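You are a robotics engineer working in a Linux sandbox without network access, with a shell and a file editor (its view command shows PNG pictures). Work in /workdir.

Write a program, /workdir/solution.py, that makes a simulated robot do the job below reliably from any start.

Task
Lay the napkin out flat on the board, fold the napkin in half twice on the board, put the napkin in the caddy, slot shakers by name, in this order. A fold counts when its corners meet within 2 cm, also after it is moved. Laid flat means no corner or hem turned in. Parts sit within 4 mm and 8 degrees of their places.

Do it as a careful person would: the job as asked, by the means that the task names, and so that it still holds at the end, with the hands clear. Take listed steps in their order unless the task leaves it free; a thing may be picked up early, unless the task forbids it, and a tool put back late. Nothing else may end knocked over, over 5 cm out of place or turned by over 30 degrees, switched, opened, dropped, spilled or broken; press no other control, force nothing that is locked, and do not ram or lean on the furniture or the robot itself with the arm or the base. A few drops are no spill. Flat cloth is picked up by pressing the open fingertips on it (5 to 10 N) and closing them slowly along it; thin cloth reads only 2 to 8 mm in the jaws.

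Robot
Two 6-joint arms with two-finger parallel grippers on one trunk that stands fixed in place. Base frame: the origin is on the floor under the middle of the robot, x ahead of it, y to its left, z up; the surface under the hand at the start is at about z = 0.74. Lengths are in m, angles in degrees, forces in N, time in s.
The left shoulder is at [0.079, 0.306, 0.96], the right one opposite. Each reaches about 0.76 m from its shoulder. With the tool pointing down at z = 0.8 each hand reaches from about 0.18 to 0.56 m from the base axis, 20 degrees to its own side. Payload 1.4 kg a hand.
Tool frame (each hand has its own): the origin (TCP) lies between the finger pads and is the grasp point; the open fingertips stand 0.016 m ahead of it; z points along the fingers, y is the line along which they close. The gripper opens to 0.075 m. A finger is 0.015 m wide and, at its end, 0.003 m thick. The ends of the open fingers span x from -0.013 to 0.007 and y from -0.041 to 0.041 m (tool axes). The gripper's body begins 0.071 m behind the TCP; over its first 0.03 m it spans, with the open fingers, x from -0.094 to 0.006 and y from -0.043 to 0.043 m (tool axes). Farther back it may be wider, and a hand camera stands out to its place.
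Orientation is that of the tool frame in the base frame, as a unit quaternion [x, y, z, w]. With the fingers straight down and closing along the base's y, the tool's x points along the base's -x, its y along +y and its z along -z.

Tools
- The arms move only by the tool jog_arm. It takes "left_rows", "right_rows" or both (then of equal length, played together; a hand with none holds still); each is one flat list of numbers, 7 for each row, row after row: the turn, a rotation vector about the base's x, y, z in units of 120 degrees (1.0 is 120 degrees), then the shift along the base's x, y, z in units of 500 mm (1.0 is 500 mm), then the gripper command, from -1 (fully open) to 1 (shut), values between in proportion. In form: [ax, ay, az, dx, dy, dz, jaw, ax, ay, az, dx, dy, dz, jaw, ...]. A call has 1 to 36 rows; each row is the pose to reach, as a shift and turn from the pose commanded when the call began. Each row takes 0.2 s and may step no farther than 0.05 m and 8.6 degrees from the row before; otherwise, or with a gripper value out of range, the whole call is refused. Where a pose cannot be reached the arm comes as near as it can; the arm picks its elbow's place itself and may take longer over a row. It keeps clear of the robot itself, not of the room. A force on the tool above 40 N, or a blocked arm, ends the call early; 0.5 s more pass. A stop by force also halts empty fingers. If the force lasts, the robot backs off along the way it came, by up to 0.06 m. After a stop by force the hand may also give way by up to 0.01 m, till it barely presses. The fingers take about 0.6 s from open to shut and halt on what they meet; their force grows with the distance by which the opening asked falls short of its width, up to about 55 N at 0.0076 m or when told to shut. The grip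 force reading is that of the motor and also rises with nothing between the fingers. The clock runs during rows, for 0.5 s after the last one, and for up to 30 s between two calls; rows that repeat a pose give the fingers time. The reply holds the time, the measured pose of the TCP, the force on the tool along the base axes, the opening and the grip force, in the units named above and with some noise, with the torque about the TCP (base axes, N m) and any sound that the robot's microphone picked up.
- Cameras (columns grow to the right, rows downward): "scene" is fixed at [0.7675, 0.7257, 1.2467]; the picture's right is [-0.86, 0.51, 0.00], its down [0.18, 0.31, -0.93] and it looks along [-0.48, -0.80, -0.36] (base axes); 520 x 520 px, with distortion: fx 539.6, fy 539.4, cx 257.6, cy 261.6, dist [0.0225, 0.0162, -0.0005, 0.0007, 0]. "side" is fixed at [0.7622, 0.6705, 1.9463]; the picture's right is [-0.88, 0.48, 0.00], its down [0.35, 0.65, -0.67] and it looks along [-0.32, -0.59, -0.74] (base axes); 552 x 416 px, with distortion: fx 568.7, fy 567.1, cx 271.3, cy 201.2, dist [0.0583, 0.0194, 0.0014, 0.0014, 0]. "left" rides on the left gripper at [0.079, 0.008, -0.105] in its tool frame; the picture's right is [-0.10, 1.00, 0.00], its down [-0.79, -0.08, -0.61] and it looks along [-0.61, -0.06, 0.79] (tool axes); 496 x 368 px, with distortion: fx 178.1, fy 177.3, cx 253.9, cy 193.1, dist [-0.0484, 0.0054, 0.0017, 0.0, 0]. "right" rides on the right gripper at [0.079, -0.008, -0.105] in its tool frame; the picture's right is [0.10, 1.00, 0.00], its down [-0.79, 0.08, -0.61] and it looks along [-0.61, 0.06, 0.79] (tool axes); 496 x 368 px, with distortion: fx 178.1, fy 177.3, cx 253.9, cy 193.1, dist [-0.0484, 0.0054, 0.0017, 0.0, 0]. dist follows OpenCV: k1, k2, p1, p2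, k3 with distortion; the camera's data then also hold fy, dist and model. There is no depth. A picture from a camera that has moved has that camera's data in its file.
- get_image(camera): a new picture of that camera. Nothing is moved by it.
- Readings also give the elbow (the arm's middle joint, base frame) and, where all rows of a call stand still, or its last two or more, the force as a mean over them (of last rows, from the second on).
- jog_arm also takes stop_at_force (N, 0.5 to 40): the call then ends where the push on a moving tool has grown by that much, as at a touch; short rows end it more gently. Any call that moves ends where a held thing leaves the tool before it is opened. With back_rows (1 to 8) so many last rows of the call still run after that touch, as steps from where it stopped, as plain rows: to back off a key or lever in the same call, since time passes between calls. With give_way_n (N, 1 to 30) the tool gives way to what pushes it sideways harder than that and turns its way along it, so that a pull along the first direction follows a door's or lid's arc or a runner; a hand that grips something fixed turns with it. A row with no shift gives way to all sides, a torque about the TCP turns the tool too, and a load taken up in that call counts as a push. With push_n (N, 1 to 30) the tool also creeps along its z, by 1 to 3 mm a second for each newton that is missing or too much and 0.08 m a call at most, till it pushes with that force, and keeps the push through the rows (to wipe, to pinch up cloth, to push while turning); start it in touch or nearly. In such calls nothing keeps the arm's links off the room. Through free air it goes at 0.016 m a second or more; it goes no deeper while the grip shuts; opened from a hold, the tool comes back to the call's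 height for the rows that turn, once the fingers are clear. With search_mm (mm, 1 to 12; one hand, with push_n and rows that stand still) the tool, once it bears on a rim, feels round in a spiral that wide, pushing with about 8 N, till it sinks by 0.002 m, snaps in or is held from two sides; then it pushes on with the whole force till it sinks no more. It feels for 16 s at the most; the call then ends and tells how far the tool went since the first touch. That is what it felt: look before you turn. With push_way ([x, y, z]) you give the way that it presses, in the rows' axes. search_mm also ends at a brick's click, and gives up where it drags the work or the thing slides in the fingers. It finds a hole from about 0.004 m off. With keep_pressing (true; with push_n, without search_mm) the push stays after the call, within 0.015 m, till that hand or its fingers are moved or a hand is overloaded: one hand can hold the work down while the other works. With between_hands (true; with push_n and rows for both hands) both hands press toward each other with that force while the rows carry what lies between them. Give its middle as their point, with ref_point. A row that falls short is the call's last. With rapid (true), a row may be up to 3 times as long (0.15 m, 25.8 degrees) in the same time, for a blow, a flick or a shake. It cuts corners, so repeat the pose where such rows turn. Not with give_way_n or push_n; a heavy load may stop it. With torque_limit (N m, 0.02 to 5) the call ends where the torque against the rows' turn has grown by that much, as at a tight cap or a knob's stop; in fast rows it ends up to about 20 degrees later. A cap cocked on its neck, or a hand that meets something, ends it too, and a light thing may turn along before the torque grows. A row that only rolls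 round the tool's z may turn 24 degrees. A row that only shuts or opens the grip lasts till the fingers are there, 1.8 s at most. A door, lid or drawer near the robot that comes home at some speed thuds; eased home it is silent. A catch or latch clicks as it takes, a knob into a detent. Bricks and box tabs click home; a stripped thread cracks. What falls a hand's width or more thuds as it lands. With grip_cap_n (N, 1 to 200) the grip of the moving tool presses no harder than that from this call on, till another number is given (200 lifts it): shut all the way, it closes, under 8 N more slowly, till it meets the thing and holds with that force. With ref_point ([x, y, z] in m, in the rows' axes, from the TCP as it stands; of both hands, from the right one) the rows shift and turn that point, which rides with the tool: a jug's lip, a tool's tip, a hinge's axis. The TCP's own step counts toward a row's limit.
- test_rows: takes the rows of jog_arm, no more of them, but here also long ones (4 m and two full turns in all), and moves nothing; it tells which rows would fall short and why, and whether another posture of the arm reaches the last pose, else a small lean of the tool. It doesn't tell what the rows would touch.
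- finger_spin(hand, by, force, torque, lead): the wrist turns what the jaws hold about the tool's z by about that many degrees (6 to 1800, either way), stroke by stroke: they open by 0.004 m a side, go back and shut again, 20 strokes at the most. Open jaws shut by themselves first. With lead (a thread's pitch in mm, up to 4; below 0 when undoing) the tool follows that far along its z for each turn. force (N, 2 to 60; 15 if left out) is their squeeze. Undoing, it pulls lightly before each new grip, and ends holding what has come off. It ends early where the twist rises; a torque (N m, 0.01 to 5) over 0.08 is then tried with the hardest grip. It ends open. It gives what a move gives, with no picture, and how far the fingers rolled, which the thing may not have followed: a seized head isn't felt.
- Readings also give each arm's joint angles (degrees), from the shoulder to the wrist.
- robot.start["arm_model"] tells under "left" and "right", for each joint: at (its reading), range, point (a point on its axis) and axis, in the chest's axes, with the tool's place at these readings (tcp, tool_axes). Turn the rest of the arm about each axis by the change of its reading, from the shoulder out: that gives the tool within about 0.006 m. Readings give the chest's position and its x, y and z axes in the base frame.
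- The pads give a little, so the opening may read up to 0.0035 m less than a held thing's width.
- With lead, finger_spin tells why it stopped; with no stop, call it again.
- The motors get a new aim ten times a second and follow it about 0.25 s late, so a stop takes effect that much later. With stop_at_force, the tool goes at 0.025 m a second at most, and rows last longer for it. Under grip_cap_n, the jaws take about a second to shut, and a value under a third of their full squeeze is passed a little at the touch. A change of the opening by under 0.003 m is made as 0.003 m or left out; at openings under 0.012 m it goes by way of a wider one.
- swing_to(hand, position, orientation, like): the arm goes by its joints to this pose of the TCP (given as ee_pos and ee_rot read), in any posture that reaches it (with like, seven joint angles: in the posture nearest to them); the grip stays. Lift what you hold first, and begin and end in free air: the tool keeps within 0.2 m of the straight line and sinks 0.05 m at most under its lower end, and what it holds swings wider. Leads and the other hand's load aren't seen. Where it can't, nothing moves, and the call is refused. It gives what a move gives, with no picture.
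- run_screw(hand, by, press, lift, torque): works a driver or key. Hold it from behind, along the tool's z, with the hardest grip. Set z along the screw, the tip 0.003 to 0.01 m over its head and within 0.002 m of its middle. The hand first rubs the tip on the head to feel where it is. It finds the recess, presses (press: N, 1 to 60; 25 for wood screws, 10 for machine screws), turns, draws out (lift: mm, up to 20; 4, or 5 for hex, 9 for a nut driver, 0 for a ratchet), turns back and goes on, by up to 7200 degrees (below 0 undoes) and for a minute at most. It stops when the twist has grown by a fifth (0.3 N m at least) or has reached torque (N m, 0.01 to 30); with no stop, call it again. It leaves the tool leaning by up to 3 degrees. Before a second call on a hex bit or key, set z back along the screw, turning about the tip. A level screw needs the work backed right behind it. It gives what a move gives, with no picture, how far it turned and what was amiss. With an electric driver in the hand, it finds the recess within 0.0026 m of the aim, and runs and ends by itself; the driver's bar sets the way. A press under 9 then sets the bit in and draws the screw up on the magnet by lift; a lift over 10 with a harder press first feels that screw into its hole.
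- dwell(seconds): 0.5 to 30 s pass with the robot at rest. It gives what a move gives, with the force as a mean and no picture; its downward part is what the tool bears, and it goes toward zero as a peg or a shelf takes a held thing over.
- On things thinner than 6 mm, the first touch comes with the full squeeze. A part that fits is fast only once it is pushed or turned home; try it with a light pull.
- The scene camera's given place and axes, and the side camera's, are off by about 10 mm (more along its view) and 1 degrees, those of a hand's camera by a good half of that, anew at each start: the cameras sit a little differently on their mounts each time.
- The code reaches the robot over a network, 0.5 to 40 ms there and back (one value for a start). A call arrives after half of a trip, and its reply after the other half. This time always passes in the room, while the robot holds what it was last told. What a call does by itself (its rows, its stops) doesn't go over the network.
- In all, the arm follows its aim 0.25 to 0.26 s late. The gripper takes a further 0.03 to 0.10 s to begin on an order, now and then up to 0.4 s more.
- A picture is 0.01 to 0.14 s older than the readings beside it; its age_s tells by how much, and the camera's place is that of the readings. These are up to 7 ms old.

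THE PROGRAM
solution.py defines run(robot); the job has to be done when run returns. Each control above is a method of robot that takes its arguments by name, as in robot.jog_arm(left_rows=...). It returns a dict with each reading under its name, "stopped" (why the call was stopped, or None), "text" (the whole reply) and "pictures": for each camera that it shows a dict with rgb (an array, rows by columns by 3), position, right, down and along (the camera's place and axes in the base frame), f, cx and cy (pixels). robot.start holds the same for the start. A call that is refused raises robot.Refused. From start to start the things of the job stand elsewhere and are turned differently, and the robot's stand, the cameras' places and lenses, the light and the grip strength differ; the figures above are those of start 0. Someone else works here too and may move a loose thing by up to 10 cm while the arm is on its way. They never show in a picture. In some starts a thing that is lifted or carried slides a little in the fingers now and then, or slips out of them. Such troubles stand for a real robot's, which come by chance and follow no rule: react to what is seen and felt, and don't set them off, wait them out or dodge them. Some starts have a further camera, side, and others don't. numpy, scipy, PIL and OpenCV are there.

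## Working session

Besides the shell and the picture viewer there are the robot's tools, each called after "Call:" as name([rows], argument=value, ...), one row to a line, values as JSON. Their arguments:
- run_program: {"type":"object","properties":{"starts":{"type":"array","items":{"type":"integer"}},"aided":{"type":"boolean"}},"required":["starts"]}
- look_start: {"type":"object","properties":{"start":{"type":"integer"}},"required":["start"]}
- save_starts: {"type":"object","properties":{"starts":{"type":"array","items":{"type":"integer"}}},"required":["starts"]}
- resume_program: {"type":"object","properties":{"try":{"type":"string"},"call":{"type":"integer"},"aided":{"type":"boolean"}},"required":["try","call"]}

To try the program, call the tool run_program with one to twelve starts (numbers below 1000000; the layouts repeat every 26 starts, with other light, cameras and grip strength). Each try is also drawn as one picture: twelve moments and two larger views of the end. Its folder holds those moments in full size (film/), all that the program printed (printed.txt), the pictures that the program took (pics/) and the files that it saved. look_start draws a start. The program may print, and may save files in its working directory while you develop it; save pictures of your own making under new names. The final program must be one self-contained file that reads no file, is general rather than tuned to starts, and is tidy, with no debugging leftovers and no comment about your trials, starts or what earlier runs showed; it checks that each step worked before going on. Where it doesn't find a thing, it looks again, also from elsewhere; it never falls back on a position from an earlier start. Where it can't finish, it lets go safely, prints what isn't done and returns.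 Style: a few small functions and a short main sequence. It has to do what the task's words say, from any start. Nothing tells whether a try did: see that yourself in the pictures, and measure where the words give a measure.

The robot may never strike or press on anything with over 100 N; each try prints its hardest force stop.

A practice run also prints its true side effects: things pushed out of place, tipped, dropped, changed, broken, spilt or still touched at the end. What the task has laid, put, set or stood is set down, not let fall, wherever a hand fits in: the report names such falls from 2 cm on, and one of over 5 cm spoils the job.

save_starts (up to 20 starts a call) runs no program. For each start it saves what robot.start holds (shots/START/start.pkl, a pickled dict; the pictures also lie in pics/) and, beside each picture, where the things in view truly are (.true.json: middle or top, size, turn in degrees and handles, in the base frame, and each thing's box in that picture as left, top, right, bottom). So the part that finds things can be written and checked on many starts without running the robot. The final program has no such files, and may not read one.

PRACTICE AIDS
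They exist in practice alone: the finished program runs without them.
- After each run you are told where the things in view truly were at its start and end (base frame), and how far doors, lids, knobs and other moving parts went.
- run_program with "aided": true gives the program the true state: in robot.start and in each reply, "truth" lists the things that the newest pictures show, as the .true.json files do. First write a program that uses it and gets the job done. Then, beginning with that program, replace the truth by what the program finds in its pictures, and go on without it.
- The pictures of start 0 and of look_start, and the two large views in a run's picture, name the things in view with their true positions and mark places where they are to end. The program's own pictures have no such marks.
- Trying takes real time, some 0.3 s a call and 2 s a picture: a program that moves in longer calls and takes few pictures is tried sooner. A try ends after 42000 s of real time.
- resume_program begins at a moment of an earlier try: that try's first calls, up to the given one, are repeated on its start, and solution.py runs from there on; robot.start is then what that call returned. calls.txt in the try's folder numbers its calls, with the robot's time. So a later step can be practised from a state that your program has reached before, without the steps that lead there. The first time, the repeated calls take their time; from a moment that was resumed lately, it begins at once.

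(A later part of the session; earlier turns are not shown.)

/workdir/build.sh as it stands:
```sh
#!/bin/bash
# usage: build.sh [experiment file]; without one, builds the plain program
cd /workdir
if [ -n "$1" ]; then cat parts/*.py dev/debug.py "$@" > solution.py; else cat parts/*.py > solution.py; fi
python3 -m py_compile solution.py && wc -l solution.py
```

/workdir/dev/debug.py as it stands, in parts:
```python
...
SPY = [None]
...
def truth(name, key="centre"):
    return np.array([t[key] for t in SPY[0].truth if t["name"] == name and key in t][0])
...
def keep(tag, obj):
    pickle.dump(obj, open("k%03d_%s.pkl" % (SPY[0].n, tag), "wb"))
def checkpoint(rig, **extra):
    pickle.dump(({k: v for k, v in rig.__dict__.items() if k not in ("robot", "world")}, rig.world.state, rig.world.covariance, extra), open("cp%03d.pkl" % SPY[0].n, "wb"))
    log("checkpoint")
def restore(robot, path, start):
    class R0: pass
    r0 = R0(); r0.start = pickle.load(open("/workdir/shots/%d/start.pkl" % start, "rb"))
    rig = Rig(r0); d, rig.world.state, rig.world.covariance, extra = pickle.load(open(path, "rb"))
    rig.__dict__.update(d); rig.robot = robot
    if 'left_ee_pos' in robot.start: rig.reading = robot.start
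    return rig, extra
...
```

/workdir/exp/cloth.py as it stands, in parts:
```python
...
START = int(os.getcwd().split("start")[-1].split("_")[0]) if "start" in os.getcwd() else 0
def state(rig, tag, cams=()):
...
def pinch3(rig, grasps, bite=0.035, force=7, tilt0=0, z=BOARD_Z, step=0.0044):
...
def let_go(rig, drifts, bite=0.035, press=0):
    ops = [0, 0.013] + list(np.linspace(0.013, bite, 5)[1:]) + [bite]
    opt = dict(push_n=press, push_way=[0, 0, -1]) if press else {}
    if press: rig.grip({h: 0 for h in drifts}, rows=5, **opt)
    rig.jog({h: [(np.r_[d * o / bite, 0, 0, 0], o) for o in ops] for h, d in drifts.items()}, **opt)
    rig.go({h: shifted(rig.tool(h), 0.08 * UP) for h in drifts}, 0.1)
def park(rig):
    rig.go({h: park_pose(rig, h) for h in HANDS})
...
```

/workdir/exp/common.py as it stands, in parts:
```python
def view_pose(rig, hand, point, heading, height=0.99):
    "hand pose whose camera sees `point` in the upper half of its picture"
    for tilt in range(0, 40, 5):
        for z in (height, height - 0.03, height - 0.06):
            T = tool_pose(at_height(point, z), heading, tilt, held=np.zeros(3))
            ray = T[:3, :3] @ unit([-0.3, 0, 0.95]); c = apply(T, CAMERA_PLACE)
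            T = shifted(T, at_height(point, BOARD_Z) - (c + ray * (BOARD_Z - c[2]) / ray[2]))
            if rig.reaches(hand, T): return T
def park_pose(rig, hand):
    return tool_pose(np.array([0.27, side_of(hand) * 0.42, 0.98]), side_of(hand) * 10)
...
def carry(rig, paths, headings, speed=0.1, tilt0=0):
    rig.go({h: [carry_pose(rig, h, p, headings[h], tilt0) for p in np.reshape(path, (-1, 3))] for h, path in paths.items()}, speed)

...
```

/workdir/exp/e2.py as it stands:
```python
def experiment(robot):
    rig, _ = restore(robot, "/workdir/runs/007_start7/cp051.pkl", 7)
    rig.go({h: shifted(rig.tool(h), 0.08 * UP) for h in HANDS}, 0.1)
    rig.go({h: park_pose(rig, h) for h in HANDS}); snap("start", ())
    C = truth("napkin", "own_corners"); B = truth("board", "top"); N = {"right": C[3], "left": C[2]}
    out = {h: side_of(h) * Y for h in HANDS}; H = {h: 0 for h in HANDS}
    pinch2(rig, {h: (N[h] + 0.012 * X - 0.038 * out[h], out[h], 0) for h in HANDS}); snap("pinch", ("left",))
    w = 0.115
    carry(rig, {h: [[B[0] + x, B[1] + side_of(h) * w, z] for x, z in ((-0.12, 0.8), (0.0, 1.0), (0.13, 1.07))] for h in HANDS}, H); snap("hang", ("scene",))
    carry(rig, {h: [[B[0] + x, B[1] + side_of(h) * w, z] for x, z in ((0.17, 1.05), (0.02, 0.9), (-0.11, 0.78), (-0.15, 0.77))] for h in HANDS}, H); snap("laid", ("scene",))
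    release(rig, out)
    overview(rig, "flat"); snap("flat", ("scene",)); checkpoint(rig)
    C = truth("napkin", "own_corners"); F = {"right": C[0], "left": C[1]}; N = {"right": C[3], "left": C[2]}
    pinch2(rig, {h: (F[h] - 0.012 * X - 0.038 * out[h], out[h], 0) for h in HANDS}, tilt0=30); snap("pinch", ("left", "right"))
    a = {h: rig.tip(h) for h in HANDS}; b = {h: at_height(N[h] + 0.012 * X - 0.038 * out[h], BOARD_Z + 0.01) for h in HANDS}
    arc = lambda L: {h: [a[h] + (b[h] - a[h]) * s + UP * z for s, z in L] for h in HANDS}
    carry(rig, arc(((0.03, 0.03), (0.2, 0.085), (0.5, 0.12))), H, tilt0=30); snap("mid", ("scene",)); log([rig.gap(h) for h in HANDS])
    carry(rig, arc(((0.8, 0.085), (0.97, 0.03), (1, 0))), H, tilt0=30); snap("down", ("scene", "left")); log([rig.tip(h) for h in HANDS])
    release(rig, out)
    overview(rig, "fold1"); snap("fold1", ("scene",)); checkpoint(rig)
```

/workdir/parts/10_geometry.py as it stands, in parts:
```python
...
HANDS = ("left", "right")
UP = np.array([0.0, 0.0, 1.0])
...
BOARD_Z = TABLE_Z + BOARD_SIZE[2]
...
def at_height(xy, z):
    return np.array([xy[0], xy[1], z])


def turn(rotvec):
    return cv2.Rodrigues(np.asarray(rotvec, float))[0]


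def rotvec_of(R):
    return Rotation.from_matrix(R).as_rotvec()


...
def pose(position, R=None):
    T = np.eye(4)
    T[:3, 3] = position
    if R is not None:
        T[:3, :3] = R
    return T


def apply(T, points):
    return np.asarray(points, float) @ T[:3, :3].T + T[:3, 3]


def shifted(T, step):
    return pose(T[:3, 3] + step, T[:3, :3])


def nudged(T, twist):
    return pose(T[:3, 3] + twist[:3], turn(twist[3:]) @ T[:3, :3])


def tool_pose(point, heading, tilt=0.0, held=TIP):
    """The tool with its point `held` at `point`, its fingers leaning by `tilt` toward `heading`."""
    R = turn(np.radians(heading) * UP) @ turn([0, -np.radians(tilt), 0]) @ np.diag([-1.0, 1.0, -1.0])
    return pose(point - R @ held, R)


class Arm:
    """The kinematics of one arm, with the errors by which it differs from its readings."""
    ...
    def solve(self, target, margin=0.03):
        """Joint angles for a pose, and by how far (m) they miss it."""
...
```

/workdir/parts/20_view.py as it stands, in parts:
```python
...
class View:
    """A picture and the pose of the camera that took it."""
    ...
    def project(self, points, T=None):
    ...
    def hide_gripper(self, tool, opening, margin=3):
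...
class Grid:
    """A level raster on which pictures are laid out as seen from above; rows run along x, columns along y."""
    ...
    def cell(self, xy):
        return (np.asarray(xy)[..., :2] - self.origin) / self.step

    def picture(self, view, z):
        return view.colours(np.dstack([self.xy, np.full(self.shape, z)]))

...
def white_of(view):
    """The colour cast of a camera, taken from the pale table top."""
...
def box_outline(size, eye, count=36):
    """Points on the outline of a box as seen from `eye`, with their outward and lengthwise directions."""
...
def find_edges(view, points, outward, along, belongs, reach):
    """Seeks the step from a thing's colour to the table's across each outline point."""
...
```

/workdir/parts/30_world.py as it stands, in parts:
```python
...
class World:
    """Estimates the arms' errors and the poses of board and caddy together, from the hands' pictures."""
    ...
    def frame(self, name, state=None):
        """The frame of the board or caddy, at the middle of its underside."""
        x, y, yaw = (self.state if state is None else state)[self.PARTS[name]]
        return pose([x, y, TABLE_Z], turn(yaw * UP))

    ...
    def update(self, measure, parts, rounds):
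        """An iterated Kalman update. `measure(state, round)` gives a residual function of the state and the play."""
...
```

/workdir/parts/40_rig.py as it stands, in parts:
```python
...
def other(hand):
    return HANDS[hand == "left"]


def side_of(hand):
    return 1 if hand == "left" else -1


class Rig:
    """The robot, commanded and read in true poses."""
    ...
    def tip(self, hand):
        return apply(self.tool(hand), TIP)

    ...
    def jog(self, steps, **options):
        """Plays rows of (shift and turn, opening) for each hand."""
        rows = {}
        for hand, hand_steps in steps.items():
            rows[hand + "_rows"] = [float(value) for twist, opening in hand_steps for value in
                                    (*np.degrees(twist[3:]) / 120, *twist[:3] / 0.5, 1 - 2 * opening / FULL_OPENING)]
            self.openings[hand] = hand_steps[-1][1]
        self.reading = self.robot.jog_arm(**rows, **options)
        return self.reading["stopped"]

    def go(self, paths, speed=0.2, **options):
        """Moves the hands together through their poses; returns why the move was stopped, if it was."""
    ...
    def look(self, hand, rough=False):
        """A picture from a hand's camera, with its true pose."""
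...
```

View /workdir/tmp/m.png

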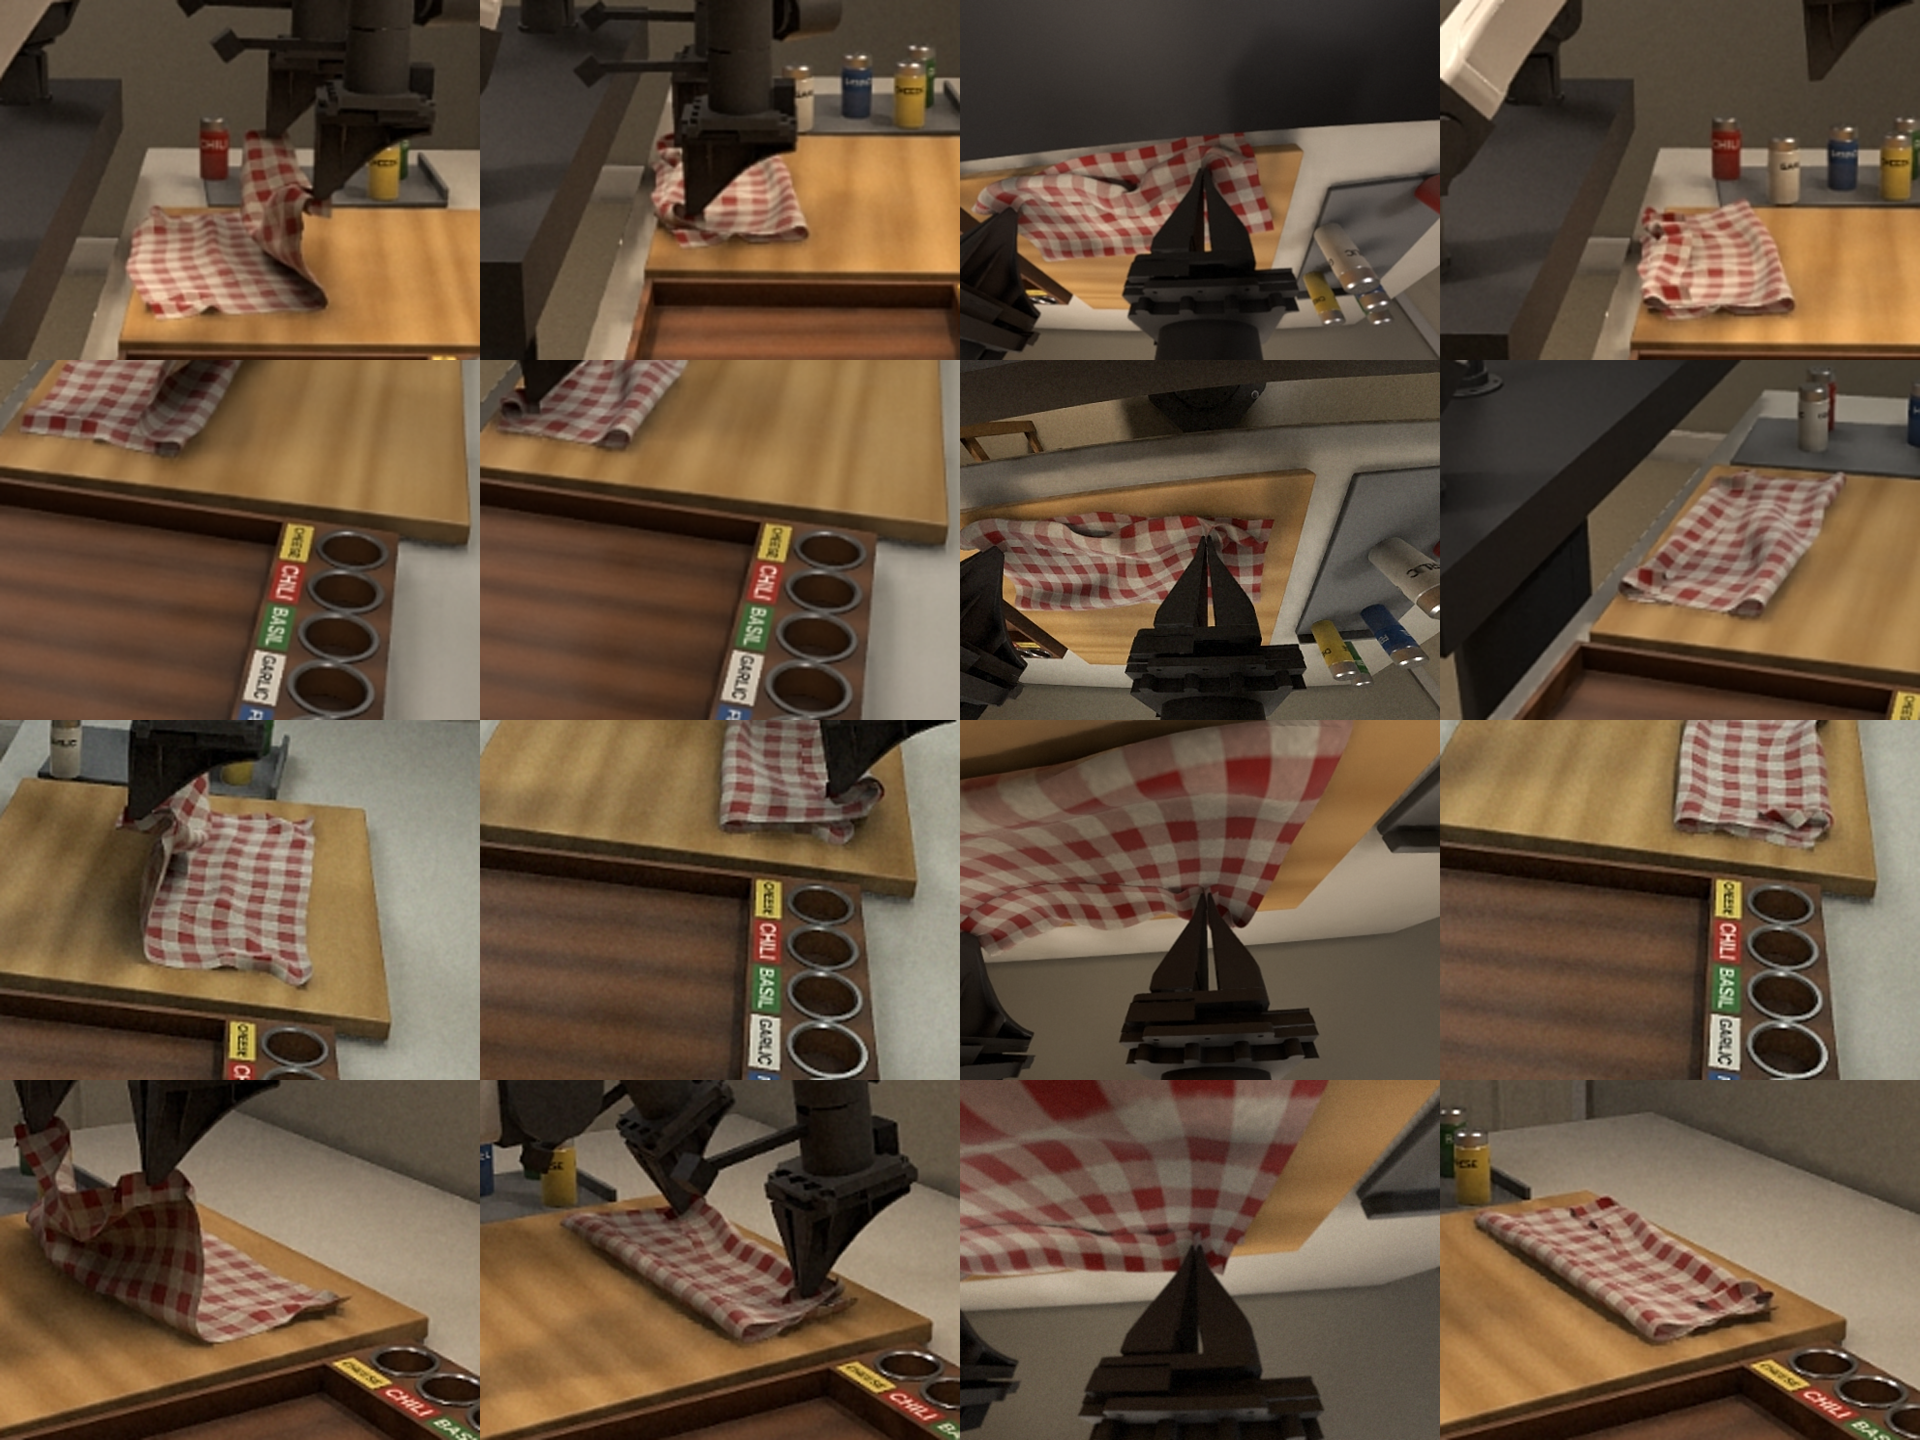

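```bash
cd /workdir; ls runs/011_start{10,20,25,0,22}/cp*; sed -i 's/1 - 2 \* opening \/ FULL_OPENING)\]/1 - 2 * min(opening \/ FULL_OPENING, 1))]/' parts/40_rig.py; grep -n "FULL_OPENING, 1" parts/40_rig.py
cat >> exp/cloth.py <<'E'
def resumed(robot, run, k):
    import glob
    return restore(robot, sorted(glob.glob("/workdir/runs/%s_start%d/cp*.pkl" % (run, START)))[k], START)[0]
def top_view(rig, tag, point=None, hand="right"):
    B = rig.world.frame("board")[:3, 3]; point = B if point is None else point
    rig.openings[hand] = 0.0
    rig.go({hand: view_pose(rig, hand, point + 0.04 * X, 0.0, 0.96), other(hand): park_pose(rig, other(hand))})
    v = rig.look(hand); g = Grid(point, (0.36, 0.36), 0.0008); rgb, seen = g.picture(v, BOARD_Z + 0.002)
    im = np.clip(rgb * seen[..., None], 0, 255).astype(np.uint8)[..., ::-1].copy()
    for c in truth("napkin", "own_corners"): cv2.circle(im, tuple(int(k) for k in g.cell(c)[::-1]), 4, (0, 255, 0), 1)
    cv2.imwrite("s%03d_%s_top.png" % (SPY[0].n, tag), im[::-1, ::-1]); keep(tag, v)
    return v
E
cat > exp/e4.py <<'E'
def experiment(robot):
    rig = resumed(robot, "011", 1)
    B = truth("board", "top"); C = state(rig, "flat2"); b = 0.036
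    out = {h: side_of(h) * Y for h in HANDS}; H = {h: -side_of(h) * 90 for h in HANDS}
    P = {"right": (C[0] + C[3]) / 2, "left": (C[1] + C[2]) / 2}
    ok = pinch3(rig, {h: (P[h] - 0.016 * out[h], H[h], 0 * X) for h in HANDS}, b)
    state(rig, "pinched", ("scene", "left"))
    if not ok: return
    a = {h: at_height(rig.tip(h), BOARD_Z) for h in HANDS}; w = np.linalg.norm(a["left"] - a["right"]) / 2
    carry(rig, {h: [a[h] + 0.17 * UP] for h in HANDS}, H); state(rig, "hang", ("scene",))
    s = -1
    path = lambda L: {h: [at_height(B, BOARD_Z + z) + s * x * X + w * out[h] for x, z in L] for h in HANDS}
    carry(rig, path(((-0.11, 0.17), (-0.09, 0.14), (-0.02, 0.085))), H); state(rig, "mid", ("scene",))
    carry(rig, path(((0.04, 0.025), (0.07, 0.008))), H); state(rig, "down", ("scene",))
    let_go(rig, {h: 0 * X for h in HANDS}, 0.025)
    top_view(rig, "fold1"); C = state(rig, "fold1", ("scene",)); park(rig); checkpoint(rig)
    M = C.mean(0); M[0] = (M[0] + B[0] + s * 0.075) / 2; h = "right"
    ok = pinch3(rig, {h: (M, 0, 0 * X)}, 0.045); state(rig, "pinched", ("scene", "right"))
    if not ok: return
    H = {h: 0}; a = at_height(rig.tip(h), BOARD_Z)
    carry(rig, {h: [a + 0.17 * UP]}, H); state(rig, "hang", ("scene", "right"))
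    path = lambda L: {h: [at_height(B, BOARD_Z + z) - y * Y for y, z in L]}
    carry(rig, path(((-0.13, 0.17), (-0.10, 0.135), (-0.02, 0.085))), H); state(rig, "mid", ("scene",))
    carry(rig, path(((0.04, 0.025), (0.08, 0.008))), H); state(rig, "down", ("scene",))
    let_go(rig, {h: 0 * X}, 0.025)
    top_view(rig, "fold2"); C = state(rig, "fold2", ("scene",)); park(rig); checkpoint(rig)
E
cat > tmp/crop.py <<'E'
import sys,glob,os,cv2,numpy as np
# usage: crop.py 'rundirglob' 'pat,pat' cols width : montage, scene pictures cropped round the napkin
d,pat,cols,w=sys.argv[1],sys.argv[2],int(sys.argv[3]),int(sys.argv[4]); ims=[]
for run in sorted(r for g in d.split(',') for r in glob.glob('/workdir/runs/'+g)):
  for f in sorted(f for p in pat.split(',') for f in glob.glob(f'{run}/{p}.png')):
    im=cv2.imread(f)
    if 'scene' in f or 'side' in f:
        g=im.astype(int); m=(g[...,2]>1.7*g[...,1])&(g[...,2]>70)&(abs(g[...,0]-g[...,1])<0.2*g[...,1])
        wh=(g.min(2)>0.6*g.max(2))&(g.max(2)>110); k=np.ones((7,7),np.uint8)
        m=cv2.dilate(m.astype(np.uint8),k)*wh; m=cv2.GaussianBlur(m.astype(np.float32),(0,0),25); y,x=np.unravel_index(m.argmax(),m.shape)
        r=100 if 'scene' in f else 80
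        y=np.clip(y,r,im.shape[0]-r);x=np.clip(x,r,im.shape[1]-r); im=im[y-r:y+r,x-r:x+r]
    elif im.shape[1]==496: im=im[10:330,94:414]
    im=cv2.resize(im,(w,w),interpolation=cv2.INTER_CUBIC if im.shape[0]<w else cv2.INTER_AREA)
    cv2.putText(im,run.split('start')[-1]+' '+os.path.basename(f)[5:-4],(3,12),0,0.42,(0,255,255),1); ims.append(im)
while len(ims)%cols: ims.append(ims[0]*0)
cv2.imwrite('/workdir/tmp/m.png',np.vstack([np.hstack(ims[i:i+cols]) for i in range(0,len(ims),cols)]))
E
./build.sh exp/common.py exp/cloth.py exp/e4.py
```

```text
runs/011_start0/cp038.pkl
runs/011_start0/cp056.pkl
runs/011_start0/cp075.pkl
runs/011_start10/cp039.pkl
runs/011_start10/cp057.pkl
runs/011_start10/cp076.pkl
runs/011_start20/cp039.pkl
runs/011_start20/cp058.pkl
runs/011_start20/cp074.pkl
runs/011_start22/cp039.pkl
runs/011_start22/cp054.pkl
runs/011_start22/cp072.pkl
runs/011_start25/cp039.pkl
runs/011_start25/cp055.pkl
runs/011_start25/cp072.pkl
70:                                    (*np.degrees(twist[3:]) / 120, *twist[:3] / 0.5, 1 - 2 * min(opening / FULL_OPENING, 1))]
749 solution.py
```

Call:
resume_program(try="runs/011_start25", call=55, aided=true)

```text
start 25: the program ran to its end; ended at 141 s after 18 calls; force stops 0; side effects: none; picture: runs/012_start25/film.png
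truly, at the start (base frame, m): napkin middle [0.479, -0.06, 0.775], its own corners [[0.634, -0.089, 0.776], [0.557, 0.084, 0.763], [0.371, -0.084, 0.763], [0.416, -0.204, 0.763]], 44% lying open; board top [0.462, -0.062, 0.762], turned -91.0 degrees; caddy top [0.403, -0.42, 0.746], turned -90.0 degrees; cheese shaker middle [0.543, 0.182, 0.788], turned -176.0 degrees; chili shaker middle [0.274, 0.321, 0.778], turned 86.0 degrees; basil shaker middle [0.51, 0.323, 0.788], turned -107.0 degrees; garlic shaker middle [0.382, 0.192, 0.788], turned 72.0 degrees; fennel shaker middle [0.469, 0.234, 0.788], turned 12.0 degrees; board middle [0.462, -0.062, 0.751], turned -91.0 degrees; shaker stand middle [0.467, 0.263, 0.753], turned -93.0 degrees; caddy middle [0.439, -0.42, 0.755], turned -90.0 degrees
truly, at the end (base frame, m): napkin middle [0.445, -0.058, 0.769], its own corners [[0.534, -0.218, 0.773], [0.499, 0.067, 0.763], [0.486, 0.085, 0.763], [0.471, -0.205, 0.763]], 50% lying open; board top [0.462, -0.062, 0.762], turned -91.0 degrees; caddy top [0.403, -0.42, 0.746], turned -90.0 degrees; cheese shaker middle [0.543, 0.182, 0.788], turned -176.0 degrees; chili shaker middle [0.274, 0.321, 0.778], turned 86.0 degrees; basil shaker middle [0.51, 0.323, 0.788], turned -107.0 degrees; garlic shaker middle [0.382, 0.192, 0.788], turned 72.0 degrees; fennel shaker middle [0.469, 0.234, 0.788], turned 12.0 degrees; board middle [0.462, -0.062, 0.751], turned -91.0 degrees; shaker stand middle [0.467, 0.263, 0.753], turned -93.0 degrees; caddy middle [0.439, -0.42, 0.755], turned -90.0 degrees
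```

```bash
cd /workdir; d=$(ls -t runs | head -1); echo $d; cut -c1-190 runs/$d/log.txt; python3 tmp/crop.py $d 's*' 5 360
```

```text
012_start25
[1 0s] @flat2 [[129, -175, 11], [149, 141, 1], [-165, 152, 1], [-171, -146, 1]] sides [317, 314, 298, 302] diag [440, 430] open 0.96 top 12
[6 125s] pinch left tilt 0 touch [ 0. -1.  2.] shut [ 4. -1.  2.] (0.0018, 50.8) then 0.0018 51.0
[6 125s] pinch right tilt 0 touch [-2. -0.  6.] shut [ 3. -2.  6.] (0.0018, 51.2) then 0.0018 50.9
[8 125s] @pinched [[120, -176, 11], [137, 141, 1], [-146, 160, 1], [-153, -154, 1]] sides [318, 284, 314, 274] diag [429, 414] open 0.89 top 17
[10 128s] @hang [[-12, -169, 2], [-17, 145, 3], [-17, 149, 20], [-50, -158, 27]] sides [314, 17, 309, 47] diag [319, 306] open 0.12 top 165
[10 128s] unreachable carry right [ 0.572 -0.2    0.932]
[10 128s] unreachable carry right [ 0.552 -0.2    0.902]
[11 131s] right hand out of reach, approached as far as the arm can row 9 (row 9: joint 4 at its end (1 is at the shoulder); short by 0.015 m and 7.0 degrees)
[12 131s] @mid [[70, -145, 20], [63, 125, 41], [54, 133, 57], [17, -133, 62]] sides [271, 20, 269, 69] diag [281, 263] open 0.14 top 199
[14 134s] @down [[72, -156, 10], [37, 129, 1], [23, 148, 1], [9, -143, 1]] sides [287, 24, 291, 65] diag [308, 273] open 0.47 top 25
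[18 141s] Traceback (most recent call last):
  File "solution.py", line 579, in run
    try: experiment(SPY[0])
         ~~~~~~~~~~^^^^^^^^
  File "solution.py", line 739, in experiment
    top_view(rig, "fold1"); C = state(rig, "fold1", ("scene",)); park(rig); checkpoint(rig)
    ~~~~~~~~^^^^^^^^^^^^^^
  File "solution.py", line 722, in top_view
    cv2.imwrite("s%03d_%s_top.png" % (SPY[0].n, tag), im[::-1, ::-1]); keep(tag, v)
                                                                       ~~~~^^^^^^^^
  File "solution.py", line 566, in keep
    pickle.dump(obj, open("k%03d_%s.pkl" % (SPY[0].n, tag), "wb"))
    ~~~~~~~~~~~^^^^^^^^^^^^^^^^^^^^^^^^^^^^^^^^^^^^^^^^^^^^^^^^^^^
_pickle.PicklingError: Can't pickle <class '<run_path>.View'>: import of module '<run_path>' failed
```

View /workdir/tmp/m.png

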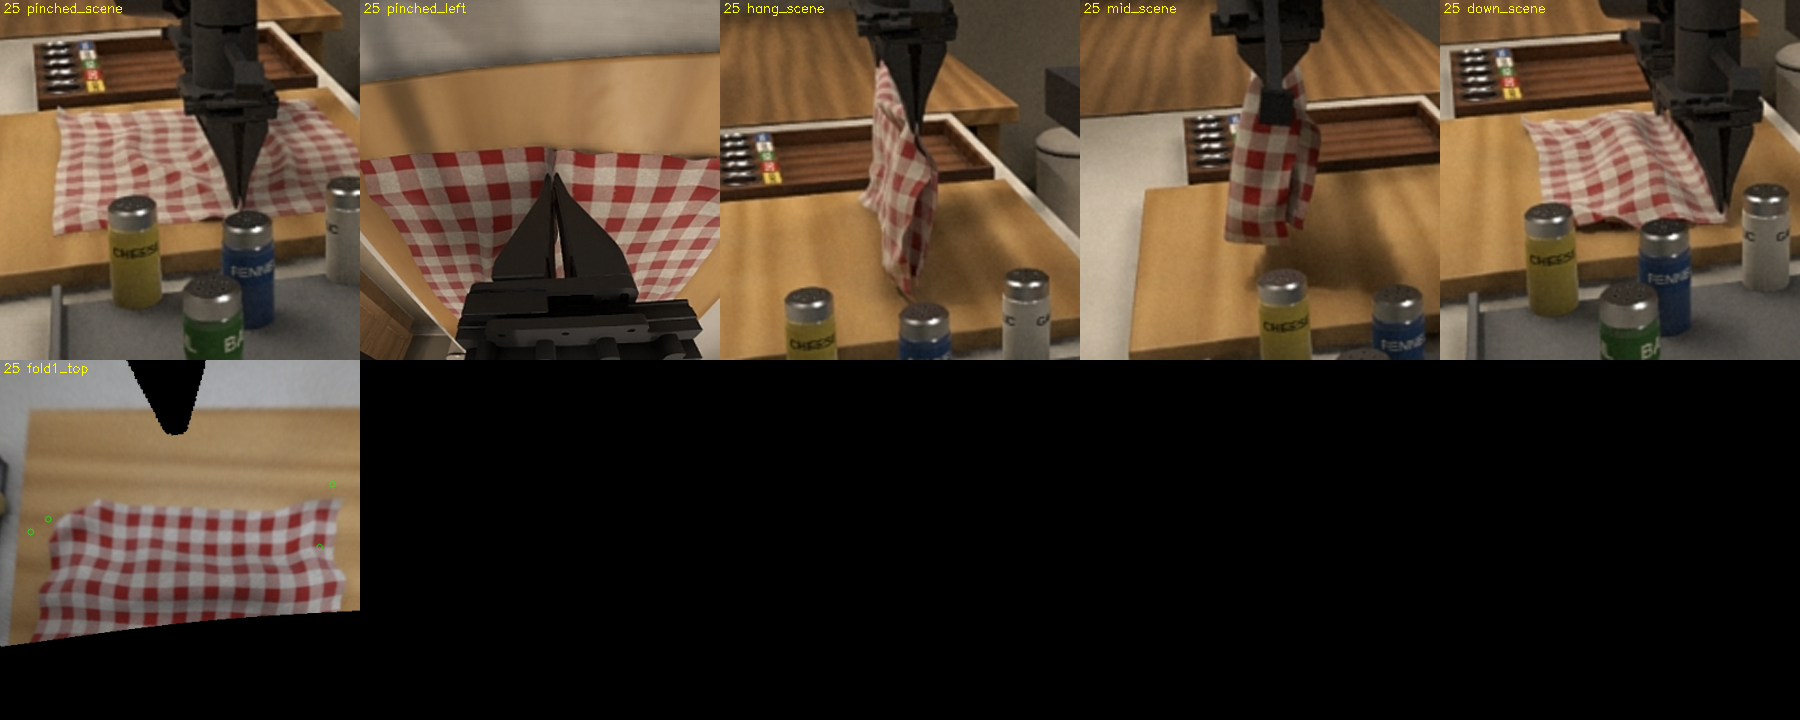

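```bash
cd /workdir; ls runs/012_start25/pics | tail -4; cat runs/012_start25/calls.txt | tail -8 | cut -c1-200; python3 - <<'E'
import pickle,json,glob,numpy as np
c=pickle.load(open('runs/012_start25/calls.pkl','rb'))
for n,kw,r in c[-4:]:
    print(n,{k:len(v) if isinstance(v,list) else v for k,v in kw.items()},{k:v for k,v in r.items() if k in('t','right_ee_pos','right_ee_rot','right_joint angles','stopped')})
    if 'right_rows' in kw: print(np.round(kw['right_rows'][-7:],3))
print(open(sorted(glob.glob('runs/012_start25/pics/*right.json'))[-1]).read())
E
```

```text
087_scene.json
087_scene.png
091_right.json
091_right.png
66 131.0 s jog_arm
67 131.0 s get_image
68 134.0 s jog_arm
69 134.0 s get_image
70 136.1 s jog_arm
71 137.5 s jog_arm
72 140.8 s jog_arm
73 140.8 s get_image
jog_arm {'left_rows': 49, 'right_rows': 49} {'stopped': None, 't': 136.1, 'right_ee_pos': [0.3818, -0.2062, 0.7781], 'right_ee_rot': [0.712, -0.702, -0.02, 0.024], 'right_joint angles': [22.7, 34.3, 0.0, 109.0, 40.0, 89.0, -68.1]}
[0.    0.    0.    0.    0.    0.    0.333]
jog_arm {'left_rows': 28, 'right_rows': 28} {'stopped': None, 't': 137.5, 'right_ee_pos': [0.378, -0.2078, 0.8534], 'right_ee_rot': [0.711, -0.702, -0.022, 0.03], 'right_joint angles': [22.7, 25.4, 0.0, 103.1, 55.5, 89.0, -68.1]}
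[-0.001  0.     0.001  0.    -0.001  0.159  0.333]
jog_arm {'right_rows': 91, 'left_rows': 91} {'stopped': None, 't': 140.8, 'right_ee_pos': [0.4816, -0.0721, 0.8933], 'right_ee_rot': [-0.011, 0.999, -0.014, 0.041], 'right_joint angles': [27.3, 66.3, 0.0, 21.2, 89.0, 93.6, 26.0]}
[ 0.011 -0.074 -0.748  0.209  0.276  0.078  1.   ]
get_image {'camera': 'right'} {'stopped': None}
{"position": [0.3947, -0.0785, 0.9918], "right": [-0.1176, 0.9922, -0.0394], "down": [0.7327, 0.1135, 0.671], "along": [0.6703, 0.0501, -0.7404], "f": 178.1, "cx": 253.9, "cy": 193.1, "fy": 177.3, "dist": [-0.0484, 0.0054, 0.0017, 0.0, 0], "model": "radial", "age_s": 0.018}
```

```bash
cd /workdir; python3 - <<'E'
import json,numpy as np,cv2,pickle
exec(open('parts/10_geometry.py').read()+open('parts/20_view.py').read())
p=json.load(open('runs/012_start25/pics/091_right.json')); im=cv2.imread('runs/012_start25/pics/091_right.png'); p['rgb']=im[...,::-1]
v=View(p); im=cv2.resize(im,None,fx=2,fy=2)
B=np.array([.462,-.062,.762])
for s in([1,1],[1,-1],[-1,-1],[-1,1]): cv2.circle(im,tuple((v.project(B+[.19*s[0],.2*s[1],0])*2).astype(int).tolist()),5,(255,0,0),2)
for c in [[0.534, -0.218, 0.773], [0.499, 0.067, 0.763], [0.486, 0.085, 0.763], [0.471, -0.205, 0.763]]: cv2.circle(im,tuple((v.project(np.array(c))*2).astype(int).tolist()),5,(0,255,0),1)
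cv2.imwrite('tmp/m.png',im)
d=pickle.load(open('runs/011_start25/cp055.pkl','rb')); print(np.round(d[1][20:40],3), d[1][40:])
d=pickle.load(open('runs/011_start25/cp039.pkl','rb')); print(np.round(d[1][20:40],3), d[1][40:])
E
head -14 runs/011_start25/log.txt | cut -c1-150
```

```text
[ 0.003  0.003  0.    -0.06   0.019  0.016 -0.005 -0.008 -0.041 -0.002
 -0.002  0.005 -0.004 -0.009 -0.002 -0.004  0.01  -0.006 -0.006 -0.009] [ 0.47796443 -0.06538497 -0.02746662  0.44996239 -0.42541899 -0.01387441]
[ 0.003  0.003 -0.    -0.062  0.02   0.018 -0.003 -0.008 -0.045 -0.002
 -0.002  0.006 -0.004 -0.008 -0.002 -0.004  0.01  -0.006 -0.005 -0.009] [ 0.4780784  -0.06524918 -0.02929419  0.44937234 -0.42523148 -0.01559451]
[2 4s] left {'board': np.int64(86), 'caddy': np.int64(50)}
[4 6s] fingers True
[4 6s] left {'board': np.int64(58), 'caddy': np.int64(5)}
[6 9s] left {'board': np.int64(85), 'caddy': np.int64(55)}
[8 11s] left {'board': np.int64(69), 'caddy': np.int64(38)}
[11 15s] right {'board': np.int64(82), 'caddy': np.int64(19)}
[13 17s] fingers True
[13 17s] right {'board': np.int64(69), 'caddy': np.int64(36)}
[15 20s] right {'board': np.int64(74), 'caddy': np.int64(0)}
[17 22s] right {'board': np.int64(88), 'caddy': np.int64(14)}
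[18 23s] state [ 0.479 -0.065 -0.035  0.448 -0.425 -0.021] [ 0.462 -0.062  0.762]
[20 26s] @start [[172, -27, 14], [95, 146, 1], [-91, -22, 1], [-46, -142, 1]] sides [190, 251, 128, 247] diag [263, 321] open 0.44 top 55
[28 51s] pinch right tilt 24 touch [ 2.  0. 11.] shut [17. 11. 11.] (0.0019, 51.1) then 0.0019 51.1
[28 51s] pinch left tilt 15 touch [ 3. -3.  4.] shut [ 13. -15.   4.] (0.0026, 6.4) then 0.0024 6.4
```

View /workdir/tmp/m.png

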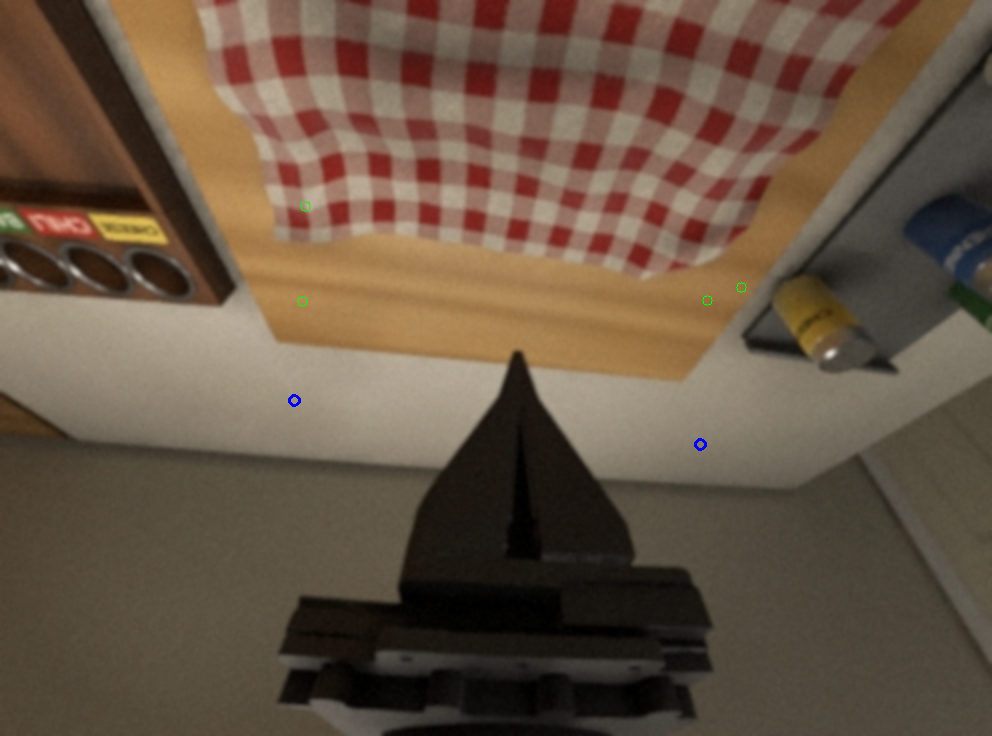

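```bash
cd /workdir; cat > tmp/load.py <<'E'
import json,numpy as np,cv2,pickle,glob,os
np.set_printoptions(suppress=True,linewidth=200,precision=3)
exec(''.join(open(f).read() for f in sorted(glob.glob('/workdir/parts/*.py'))),globals())
def start_of(s): return pickle.load(open(f'/workdir/shots/{s}/start.pkl','rb'))
def things(s):
    T={}
    for f in glob.glob(f'/workdir/shots/{s%26}/pics/*.true.json'):
        for t in json.load(open(f))['things']: T.setdefault(t['name'],{}).update(t)
    return T
def hand_pictures(run):
    "yields (hand, picture, reading) for each hand picture of a run"
    calls=pickle.load(open(run+'/calls.pkl','rb')); files={h:sorted(f for f in glob.glob(f'{run}/pics/*_{h}.json') if not os.path.basename(f).startswith('000')) for h in HANDS}
    gets={h:[] for h in HANDS}; last=None
    for n,kw,r in calls:
        if n=='get_image':
            if kw['camera'] in HANDS: gets[kw['camera']].append((last,r))
        elif 'left_ee_pos' in r: last=r
    out=[]
    for h in HANDS:
        for (rd,r),f in zip(gets[h],files[h][len(files[h])-len(gets[h]):]):
            p=json.load(open(f)); p['rgb']=cv2.imread(f[:-4]+'png')[...,::-1]; p['file']=f; p['truth']=r.get('truth'); out.append((f,h,p,rd))
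    return [o[1:] for o in sorted(out,key=lambda o:o[0])]
def read_pose(rd,h): return pose(rd[h+"_ee_pos"],Rotation.from_quat(rd[h+"_ee_rot"]).as_matrix())
E
cat > tmp/t12.py <<'E'
exec(open('/workdir/tmp/load.py').read())
import sys
from scipy.optimize import least_squares
def fit(v,frames,T0):
    best=None
    for pitch in (0,-.05,-.1,-.15,.05):
        T=T0@pose(np.zeros(3),turn([pitch,0,0]))
        for scale in (4,2,1,1):
            v.pose=T; E=[]
            for name,(size,belongs) in World.BOXES.items():
                F=frames[name]; P,o,a=box_outline(size,apply(np.linalg.inv(F),v.place))
                f,uv,n=find_edges(v,apply(F,P),o@F[:3,:3].T,a@F[:3,:3].T,belongs,6*scale); E.append((apply(F,P[f]),uv,n))
            P,uv,n=(np.vstack(e) for e in zip(*E))
            if len(P)<20: break
            res=lambda x: np.r_[((v.project(P,nudged(T0,x))-uv)*n).sum(1),x[:3]/.015,x[3:]/.2]
            x=least_squares(res,np.r_[(T-T0)[:3,3],rotvec_of(T[:3,:3]@T0[:3,:3].T)],loss='cauchy',f_scale=scale/2).x; T=nudged(T0,x)
        else:
            k=(abs(res(x)[:-6])<.7).sum()
            if best is None or k>best[0]: best=(k,T)
    return best
out=[]
for run in sys.argv[1:]:
    s=int(run.split('start')[-1]); st=start_of(s); th=things(s)
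    frames={'board':pose([*th['board']['centre'][:2],.74],turn(np.radians(th['board']['yaw']+90)*UP)),'caddy':pose([*th['caddy']['centre'][:2],.74])}
    for h,p,rd in hand_pictures(run):
        if rd is None: continue
        v=View(p); v.rgb/=white_of(View(st['pictures'][h])); v.hide_gripper(read_pose(rd,h),rd[h+'_finger_gap'],8); T0=v.pose
        b=fit(v,frames,T0)
        if b is None or b[0]<55: continue
        R=read_pose(rd,h)[:3,:3]; T=b[1]
        out.append((s,h,rd[h+'_joint angles'],T0,T,b[0]))
        print(s,h[0],p['file'].split('/')[-1][:3],b[0],np.round(np.array(rd[h+'_joint angles'])[Arm.JOINTS]).astype(int),'d',((T-T0)[:3,3]*1000).round().astype(int),'rot(tool)',np.degrees(R.T@rotvec_of(T[:3,:3]@T0[:3,:3].T)).round(1))
pickle.dump(out,open('/workdir/tmp/fits.pkl','wb'))
E
python3 tmp/t12.py runs/011_start25 runs/012_start25 runs/011_start20 | sort -s -k1,2
```

```text
20 l 002 132 [42 39 49 77 90  0] d [ 6  7 -1] rot(tool) [-0.3  1.2  3.8]
20 l 005 64 [ 34  50  44  73  74 -49] d [-3  2 -1] rot(tool) [-0.6  0.6  4.4]
20 l 007 119 [ 52  43  48  76 106  56] d [ 3 14 -2] rot(tool) [-1.2  0.9  4.7]
20 l 010 101 [42 55 42 66 91  3] d [11  6  2] rot(tool) [0.1 2.2 3.9]
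20 r 013 96 [30 48 47 80 90  0] d [-11   8  -2] rot(tool) [ 3.4 -3.3  1.3]
20 r 016 88 [29 54 44 81 91 42] d [-12  12  -6] rot(tool) [ 0.6 -4.4  1. ]
20 r 018 63 [ 30  53  46  80  85 -44] d [-8  4  3] rot(tool) [ 4.8 -0.4  1.1]
20 r 021 85 [29 55 42 81 87 -2] d [-12   8  -3] rot(tool) [ 3.4 -3.1  0.9]
20 r 046 118 [31 41 51 82 94 30] d [-11  11  -5] rot(tool) [ 1.3 -4.4  1.2]
20 r 070 115 [31 40 53 81 93 30] d [-11  10  -4] rot(tool) [ 1.3 -4.3  1.4]
20 r 089 123 [31 40 55 80 92 30] d [-12  10  -5] rot(tool) [ 1.4 -4.4  1.3]
25 l 002 137 [42 38 50 76 90  0] d [ -9 -16  -1] rot(tool) [ 0.8 -2.7 -0.8]
25 l 005 63 [ 35  48  48  73  76 -51] d [-15 -13   1] rot(tool) [-0.9 -2.2 -0.3]
25 l 007 113 [ 52  44  46  80 107  52] d [  0 -10   0] rot(tool) [ 2.5 -1.  -1.3]
25 l 010 106 [42 55 42 71 92  0] d [ -4 -16   0] rot(tool) [ 1.2 -1.8 -0.8]
25 l 081 73 [ 36  58  65  59  92 -55] d [-1 -7 -3] rot(tool) [ 1.1 -2.1 -0.7]
25 r 013 91 [29 51 41 83 90  0] d [-3  7 -5] rot(tool) [ 1.8 -5.5  0.1]
25 r 016 81 [28 56 43 82 92 42] d [ -8   5 -12] rot(tool) [-0.8 -4.2 -0.2]
25 r 018 68 [ 30  54  45  82  87 -42] d [-8  6 -6] rot(tool) [ 3.9 -2.   0. ]
25 r 021 87 [30 55 43 81 88 -2] d [ -8   6 -10] rot(tool) [ 2.  -3.9 -0.3]
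25 r 046 122 [32 37 53 86 94 31] d [ -7   6 -10] rot(tool) [-0.  -4.4  0.2]
25 r 067 120 [32 37 53 85 94 30] d [ -7   6 -10] rot(tool) [-0.  -4.4  0.3]
25 r 087 119 [32 38 53 85 94 31] d [ -7   6 -11] rot(tool) [ 0.2 -4.   0.2]
25 r 091 93 [27 66 21 89 94 26] d [ 4 10  5] rot(tool) [-1.9 -8.7  0.6]
```

```bash
cd /workdir; python3 - <<'E'
exec(open('/workdir/tmp/load.py').read())
st=start_of(25); print(st['arm_model']['right']['range'])
c=pickle.load(open('runs/012_start25/calls.pkl','rb'))
A=read_pose(c[-3][2],'right'); r=np.array(c[-2][1]['right_rows'][-7:]); T=nudged(A,np.r_[r[3:6]*.5,np.radians(r[:3]*120)])
M=read_pose(c[-2][2],'right'); print(T,M,sep='\n'); arm=Arm(st['arm_model']['right'],st['chest position']); q,e=arm.solve(T,0); print(np.degrees(q),e); print(c[-2][2]['text'][:900])
print({k:v for k,v in c[-2][2].items() if k.startswith('right')})
E
```

```text
[[-148.0, 173.0], [-88.0, 118.0], [0.0, 0.0], [2.0, 175.0], [-88.0, 88.0], [2.0, 178.0], [-118.0, 118.0]]
[[-0.995 -0.017  0.101  0.482]
 [-0.018  1.    -0.01  -0.07 ]
 [-0.101 -0.011 -0.995  0.893]
 [ 0.     0.     0.     1.   ]]
[[-0.996 -0.021  0.082  0.482]
 [-0.023  0.999 -0.027 -0.072]
 [-0.082 -0.029 -0.996  0.893]
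 [ 0.     0.     0.     1.   ]]
[27.374 61.822 30.144 83.106 93.163 26.246] 1.6410829599423087e-05
t: 140.8
left_ee_pos: [0.2611, 0.4142, 1.0012]
left_ee_rot: [-0.083, 0.996, 0.006, -0.022]
left_contact_force: [0.9, 0.5, 1.0]
left_torque: [0.03, 0.04, 0.02]
left_finger_gap: 0.0246
left_finger_force: 0.0
left_joint angles: [-25.5, 2.2, 0.0, 98.0, 81.9, 91.6, -16.0]
left_elbow: [0.087, 0.3131, 1.224]
right_ee_pos: [0.4816, -0.0721, 0.8933]
right_ee_rot: [-0.011, 0.999, -0.014, 0.041]
right_contact_force: [-3.9, -2.6, -0.8]
right_torque: [-0.01, 0.0, 0.01]
right_finger_gap: 0.0
right_finger_force: 39.8
right_joint angles: [27.3, 66.3, 0.0, 21.2, 89.0, 93.6, 26.0]
right_elbow: [0.293, -0.1801, 1.0658]
left joints allow a turn about the tool's z of: [100.0, -140.0]
right joints allow a turn about the tool's z of: [90.0, 0.0]
chest position: [-0.0, -0.0, 0.96]
chest axes: [[1.0, 0.0, 0.0], [0.0, 1.0, 0.0], [0.0, 0.0, 1.0]]
{'right_ee_pos': [0.4816, -0.0721, 0.8933], 'right_ee_rot': [-0.011, 0.999, -0.014, 0.041], 'right_contact_force': [-3.9, -2.6, -0.8], 'right_torque': [-0.01, 0.0, 0.01], 'right_finger_gap': 0.0, 'right_finger_force': 39.8, 'right_joint angles': [27.3, 66.3, 0.0, 21.2, 89.0, 93.6, 26.0], 'right_elbow': [0.293, -0.1801, 1.0658], "right joints allow a turn about the tool's z of": [90.0, 0.0]}
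```

```bash
cd /workdir; cat > exp/e5.py <<'E'
def experiment(robot):
    rig = Rig(robot); h = "right"; B = truth("board", "top")
    rig.reaches = lambda *a: True
    def shot(T, pre=None):
        rig.go({h: [pre @ T if pre is not None else T, T]}); robot.get_image(camera=h)
    def P(x, z, tilt, y=-0.08): return tool_pose(np.array([x, y, z]), 0, tilt, held=np.zeros(3))
    base = P(0.38, 0.95, 0)
    for t in (20, -20):
        rig.go({h: P(0.38, 0.95, t)}); shot(base)
    for d in (0.08 * UP, -0.08 * UP):
        rig.go({h: shifted(base, d)}); shot(base)
    for t in (-20, -10, -5, 5, 10, 20, 30): shot(P(0.38 + 0.002 * t, 0.93, t))
    for x in (0.42, 0.44, 0.46, 0.47, 0.48, 0.49): shot(P(x, 0.893, 5))
    rig.go({h: tool_pose(np.array([0.38, -0.2, 0.85]), 90)}); shot(P(0.482, 0.893, 5.8, -0.07))
    robot.dwell(seconds=1); robot.get_image(camera=h)
    shot(P(0.42, 0.893, 5)); shot(base)
E
./build.sh exp/common.py exp/cloth.py exp/e5.py
```

```text
739 solution.py
```

Call:
run_program(starts=[25], aided=true)

```text
start 25: the program ran to its end; ended at 32 s after 47 calls; force stops 0; side effects: none; picture: runs/013_start25/film.png
truly, at the start (base frame, m): napkin middle [0.479, -0.06, 0.775], its own corners [[0.634, -0.089, 0.776], [0.557, 0.084, 0.763], [0.371, -0.084, 0.763], [0.416, -0.204, 0.763]], 44% lying open; board top [0.462, -0.062, 0.762], turned -91.0 degrees; caddy top [0.403, -0.42, 0.746], turned -90.0 degrees; cheese shaker middle [0.543, 0.182, 0.788], turned -176.0 degrees; chili shaker middle [0.274, 0.321, 0.778], turned 86.0 degrees; basil shaker middle [0.51, 0.323, 0.788], turned -107.0 degrees; garlic shaker middle [0.382, 0.192, 0.788], turned 72.0 degrees; fennel shaker middle [0.469, 0.234, 0.788],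 turned 12.0 degrees; board middle [0.462, -0.062, 0.751], turned -91.0 degrees; shaker stand middle [0.467, 0.263, 0.753], turned -93.0 degrees; caddy middle [0.439, -0.42, 0.755], turned -90.0 degrees
truly, at the end (base frame, m): napkin middle [0.479, -0.06, 0.775], its own corners [[0.634, -0.089, 0.776], [0.557, 0.084, 0.763], [0.371, -0.084, 0.763], [0.416, -0.204, 0.763]], 44% lying open; board top [0.462, -0.062, 0.762], turned -91.0 degrees; caddy top [0.403, -0.42, 0.746], turned -90.0 degrees; cheese shaker middle [0.543, 0.182, 0.788], turned -176.0 degrees; chili shaker middle [0.274, 0.321, 0.778], turned 86.0 degrees; basil shaker middle [0.51, 0.323, 0.788], turned -107.0 degrees; garlic shaker middle [0.382, 0.192, 0.788], turned 72.0 degrees; fennel shaker middle [0.469, 0.234, 0.788], turned 12.0 degrees; board middle [0.462, -0.062, 0.751], turned -91.0 degrees; shaker stand middle [0.467, 0.263, 0.753], turned -93.0 degrees; caddy middle [0.439, -0.42, 0.755], turned -90.0 degrees
```

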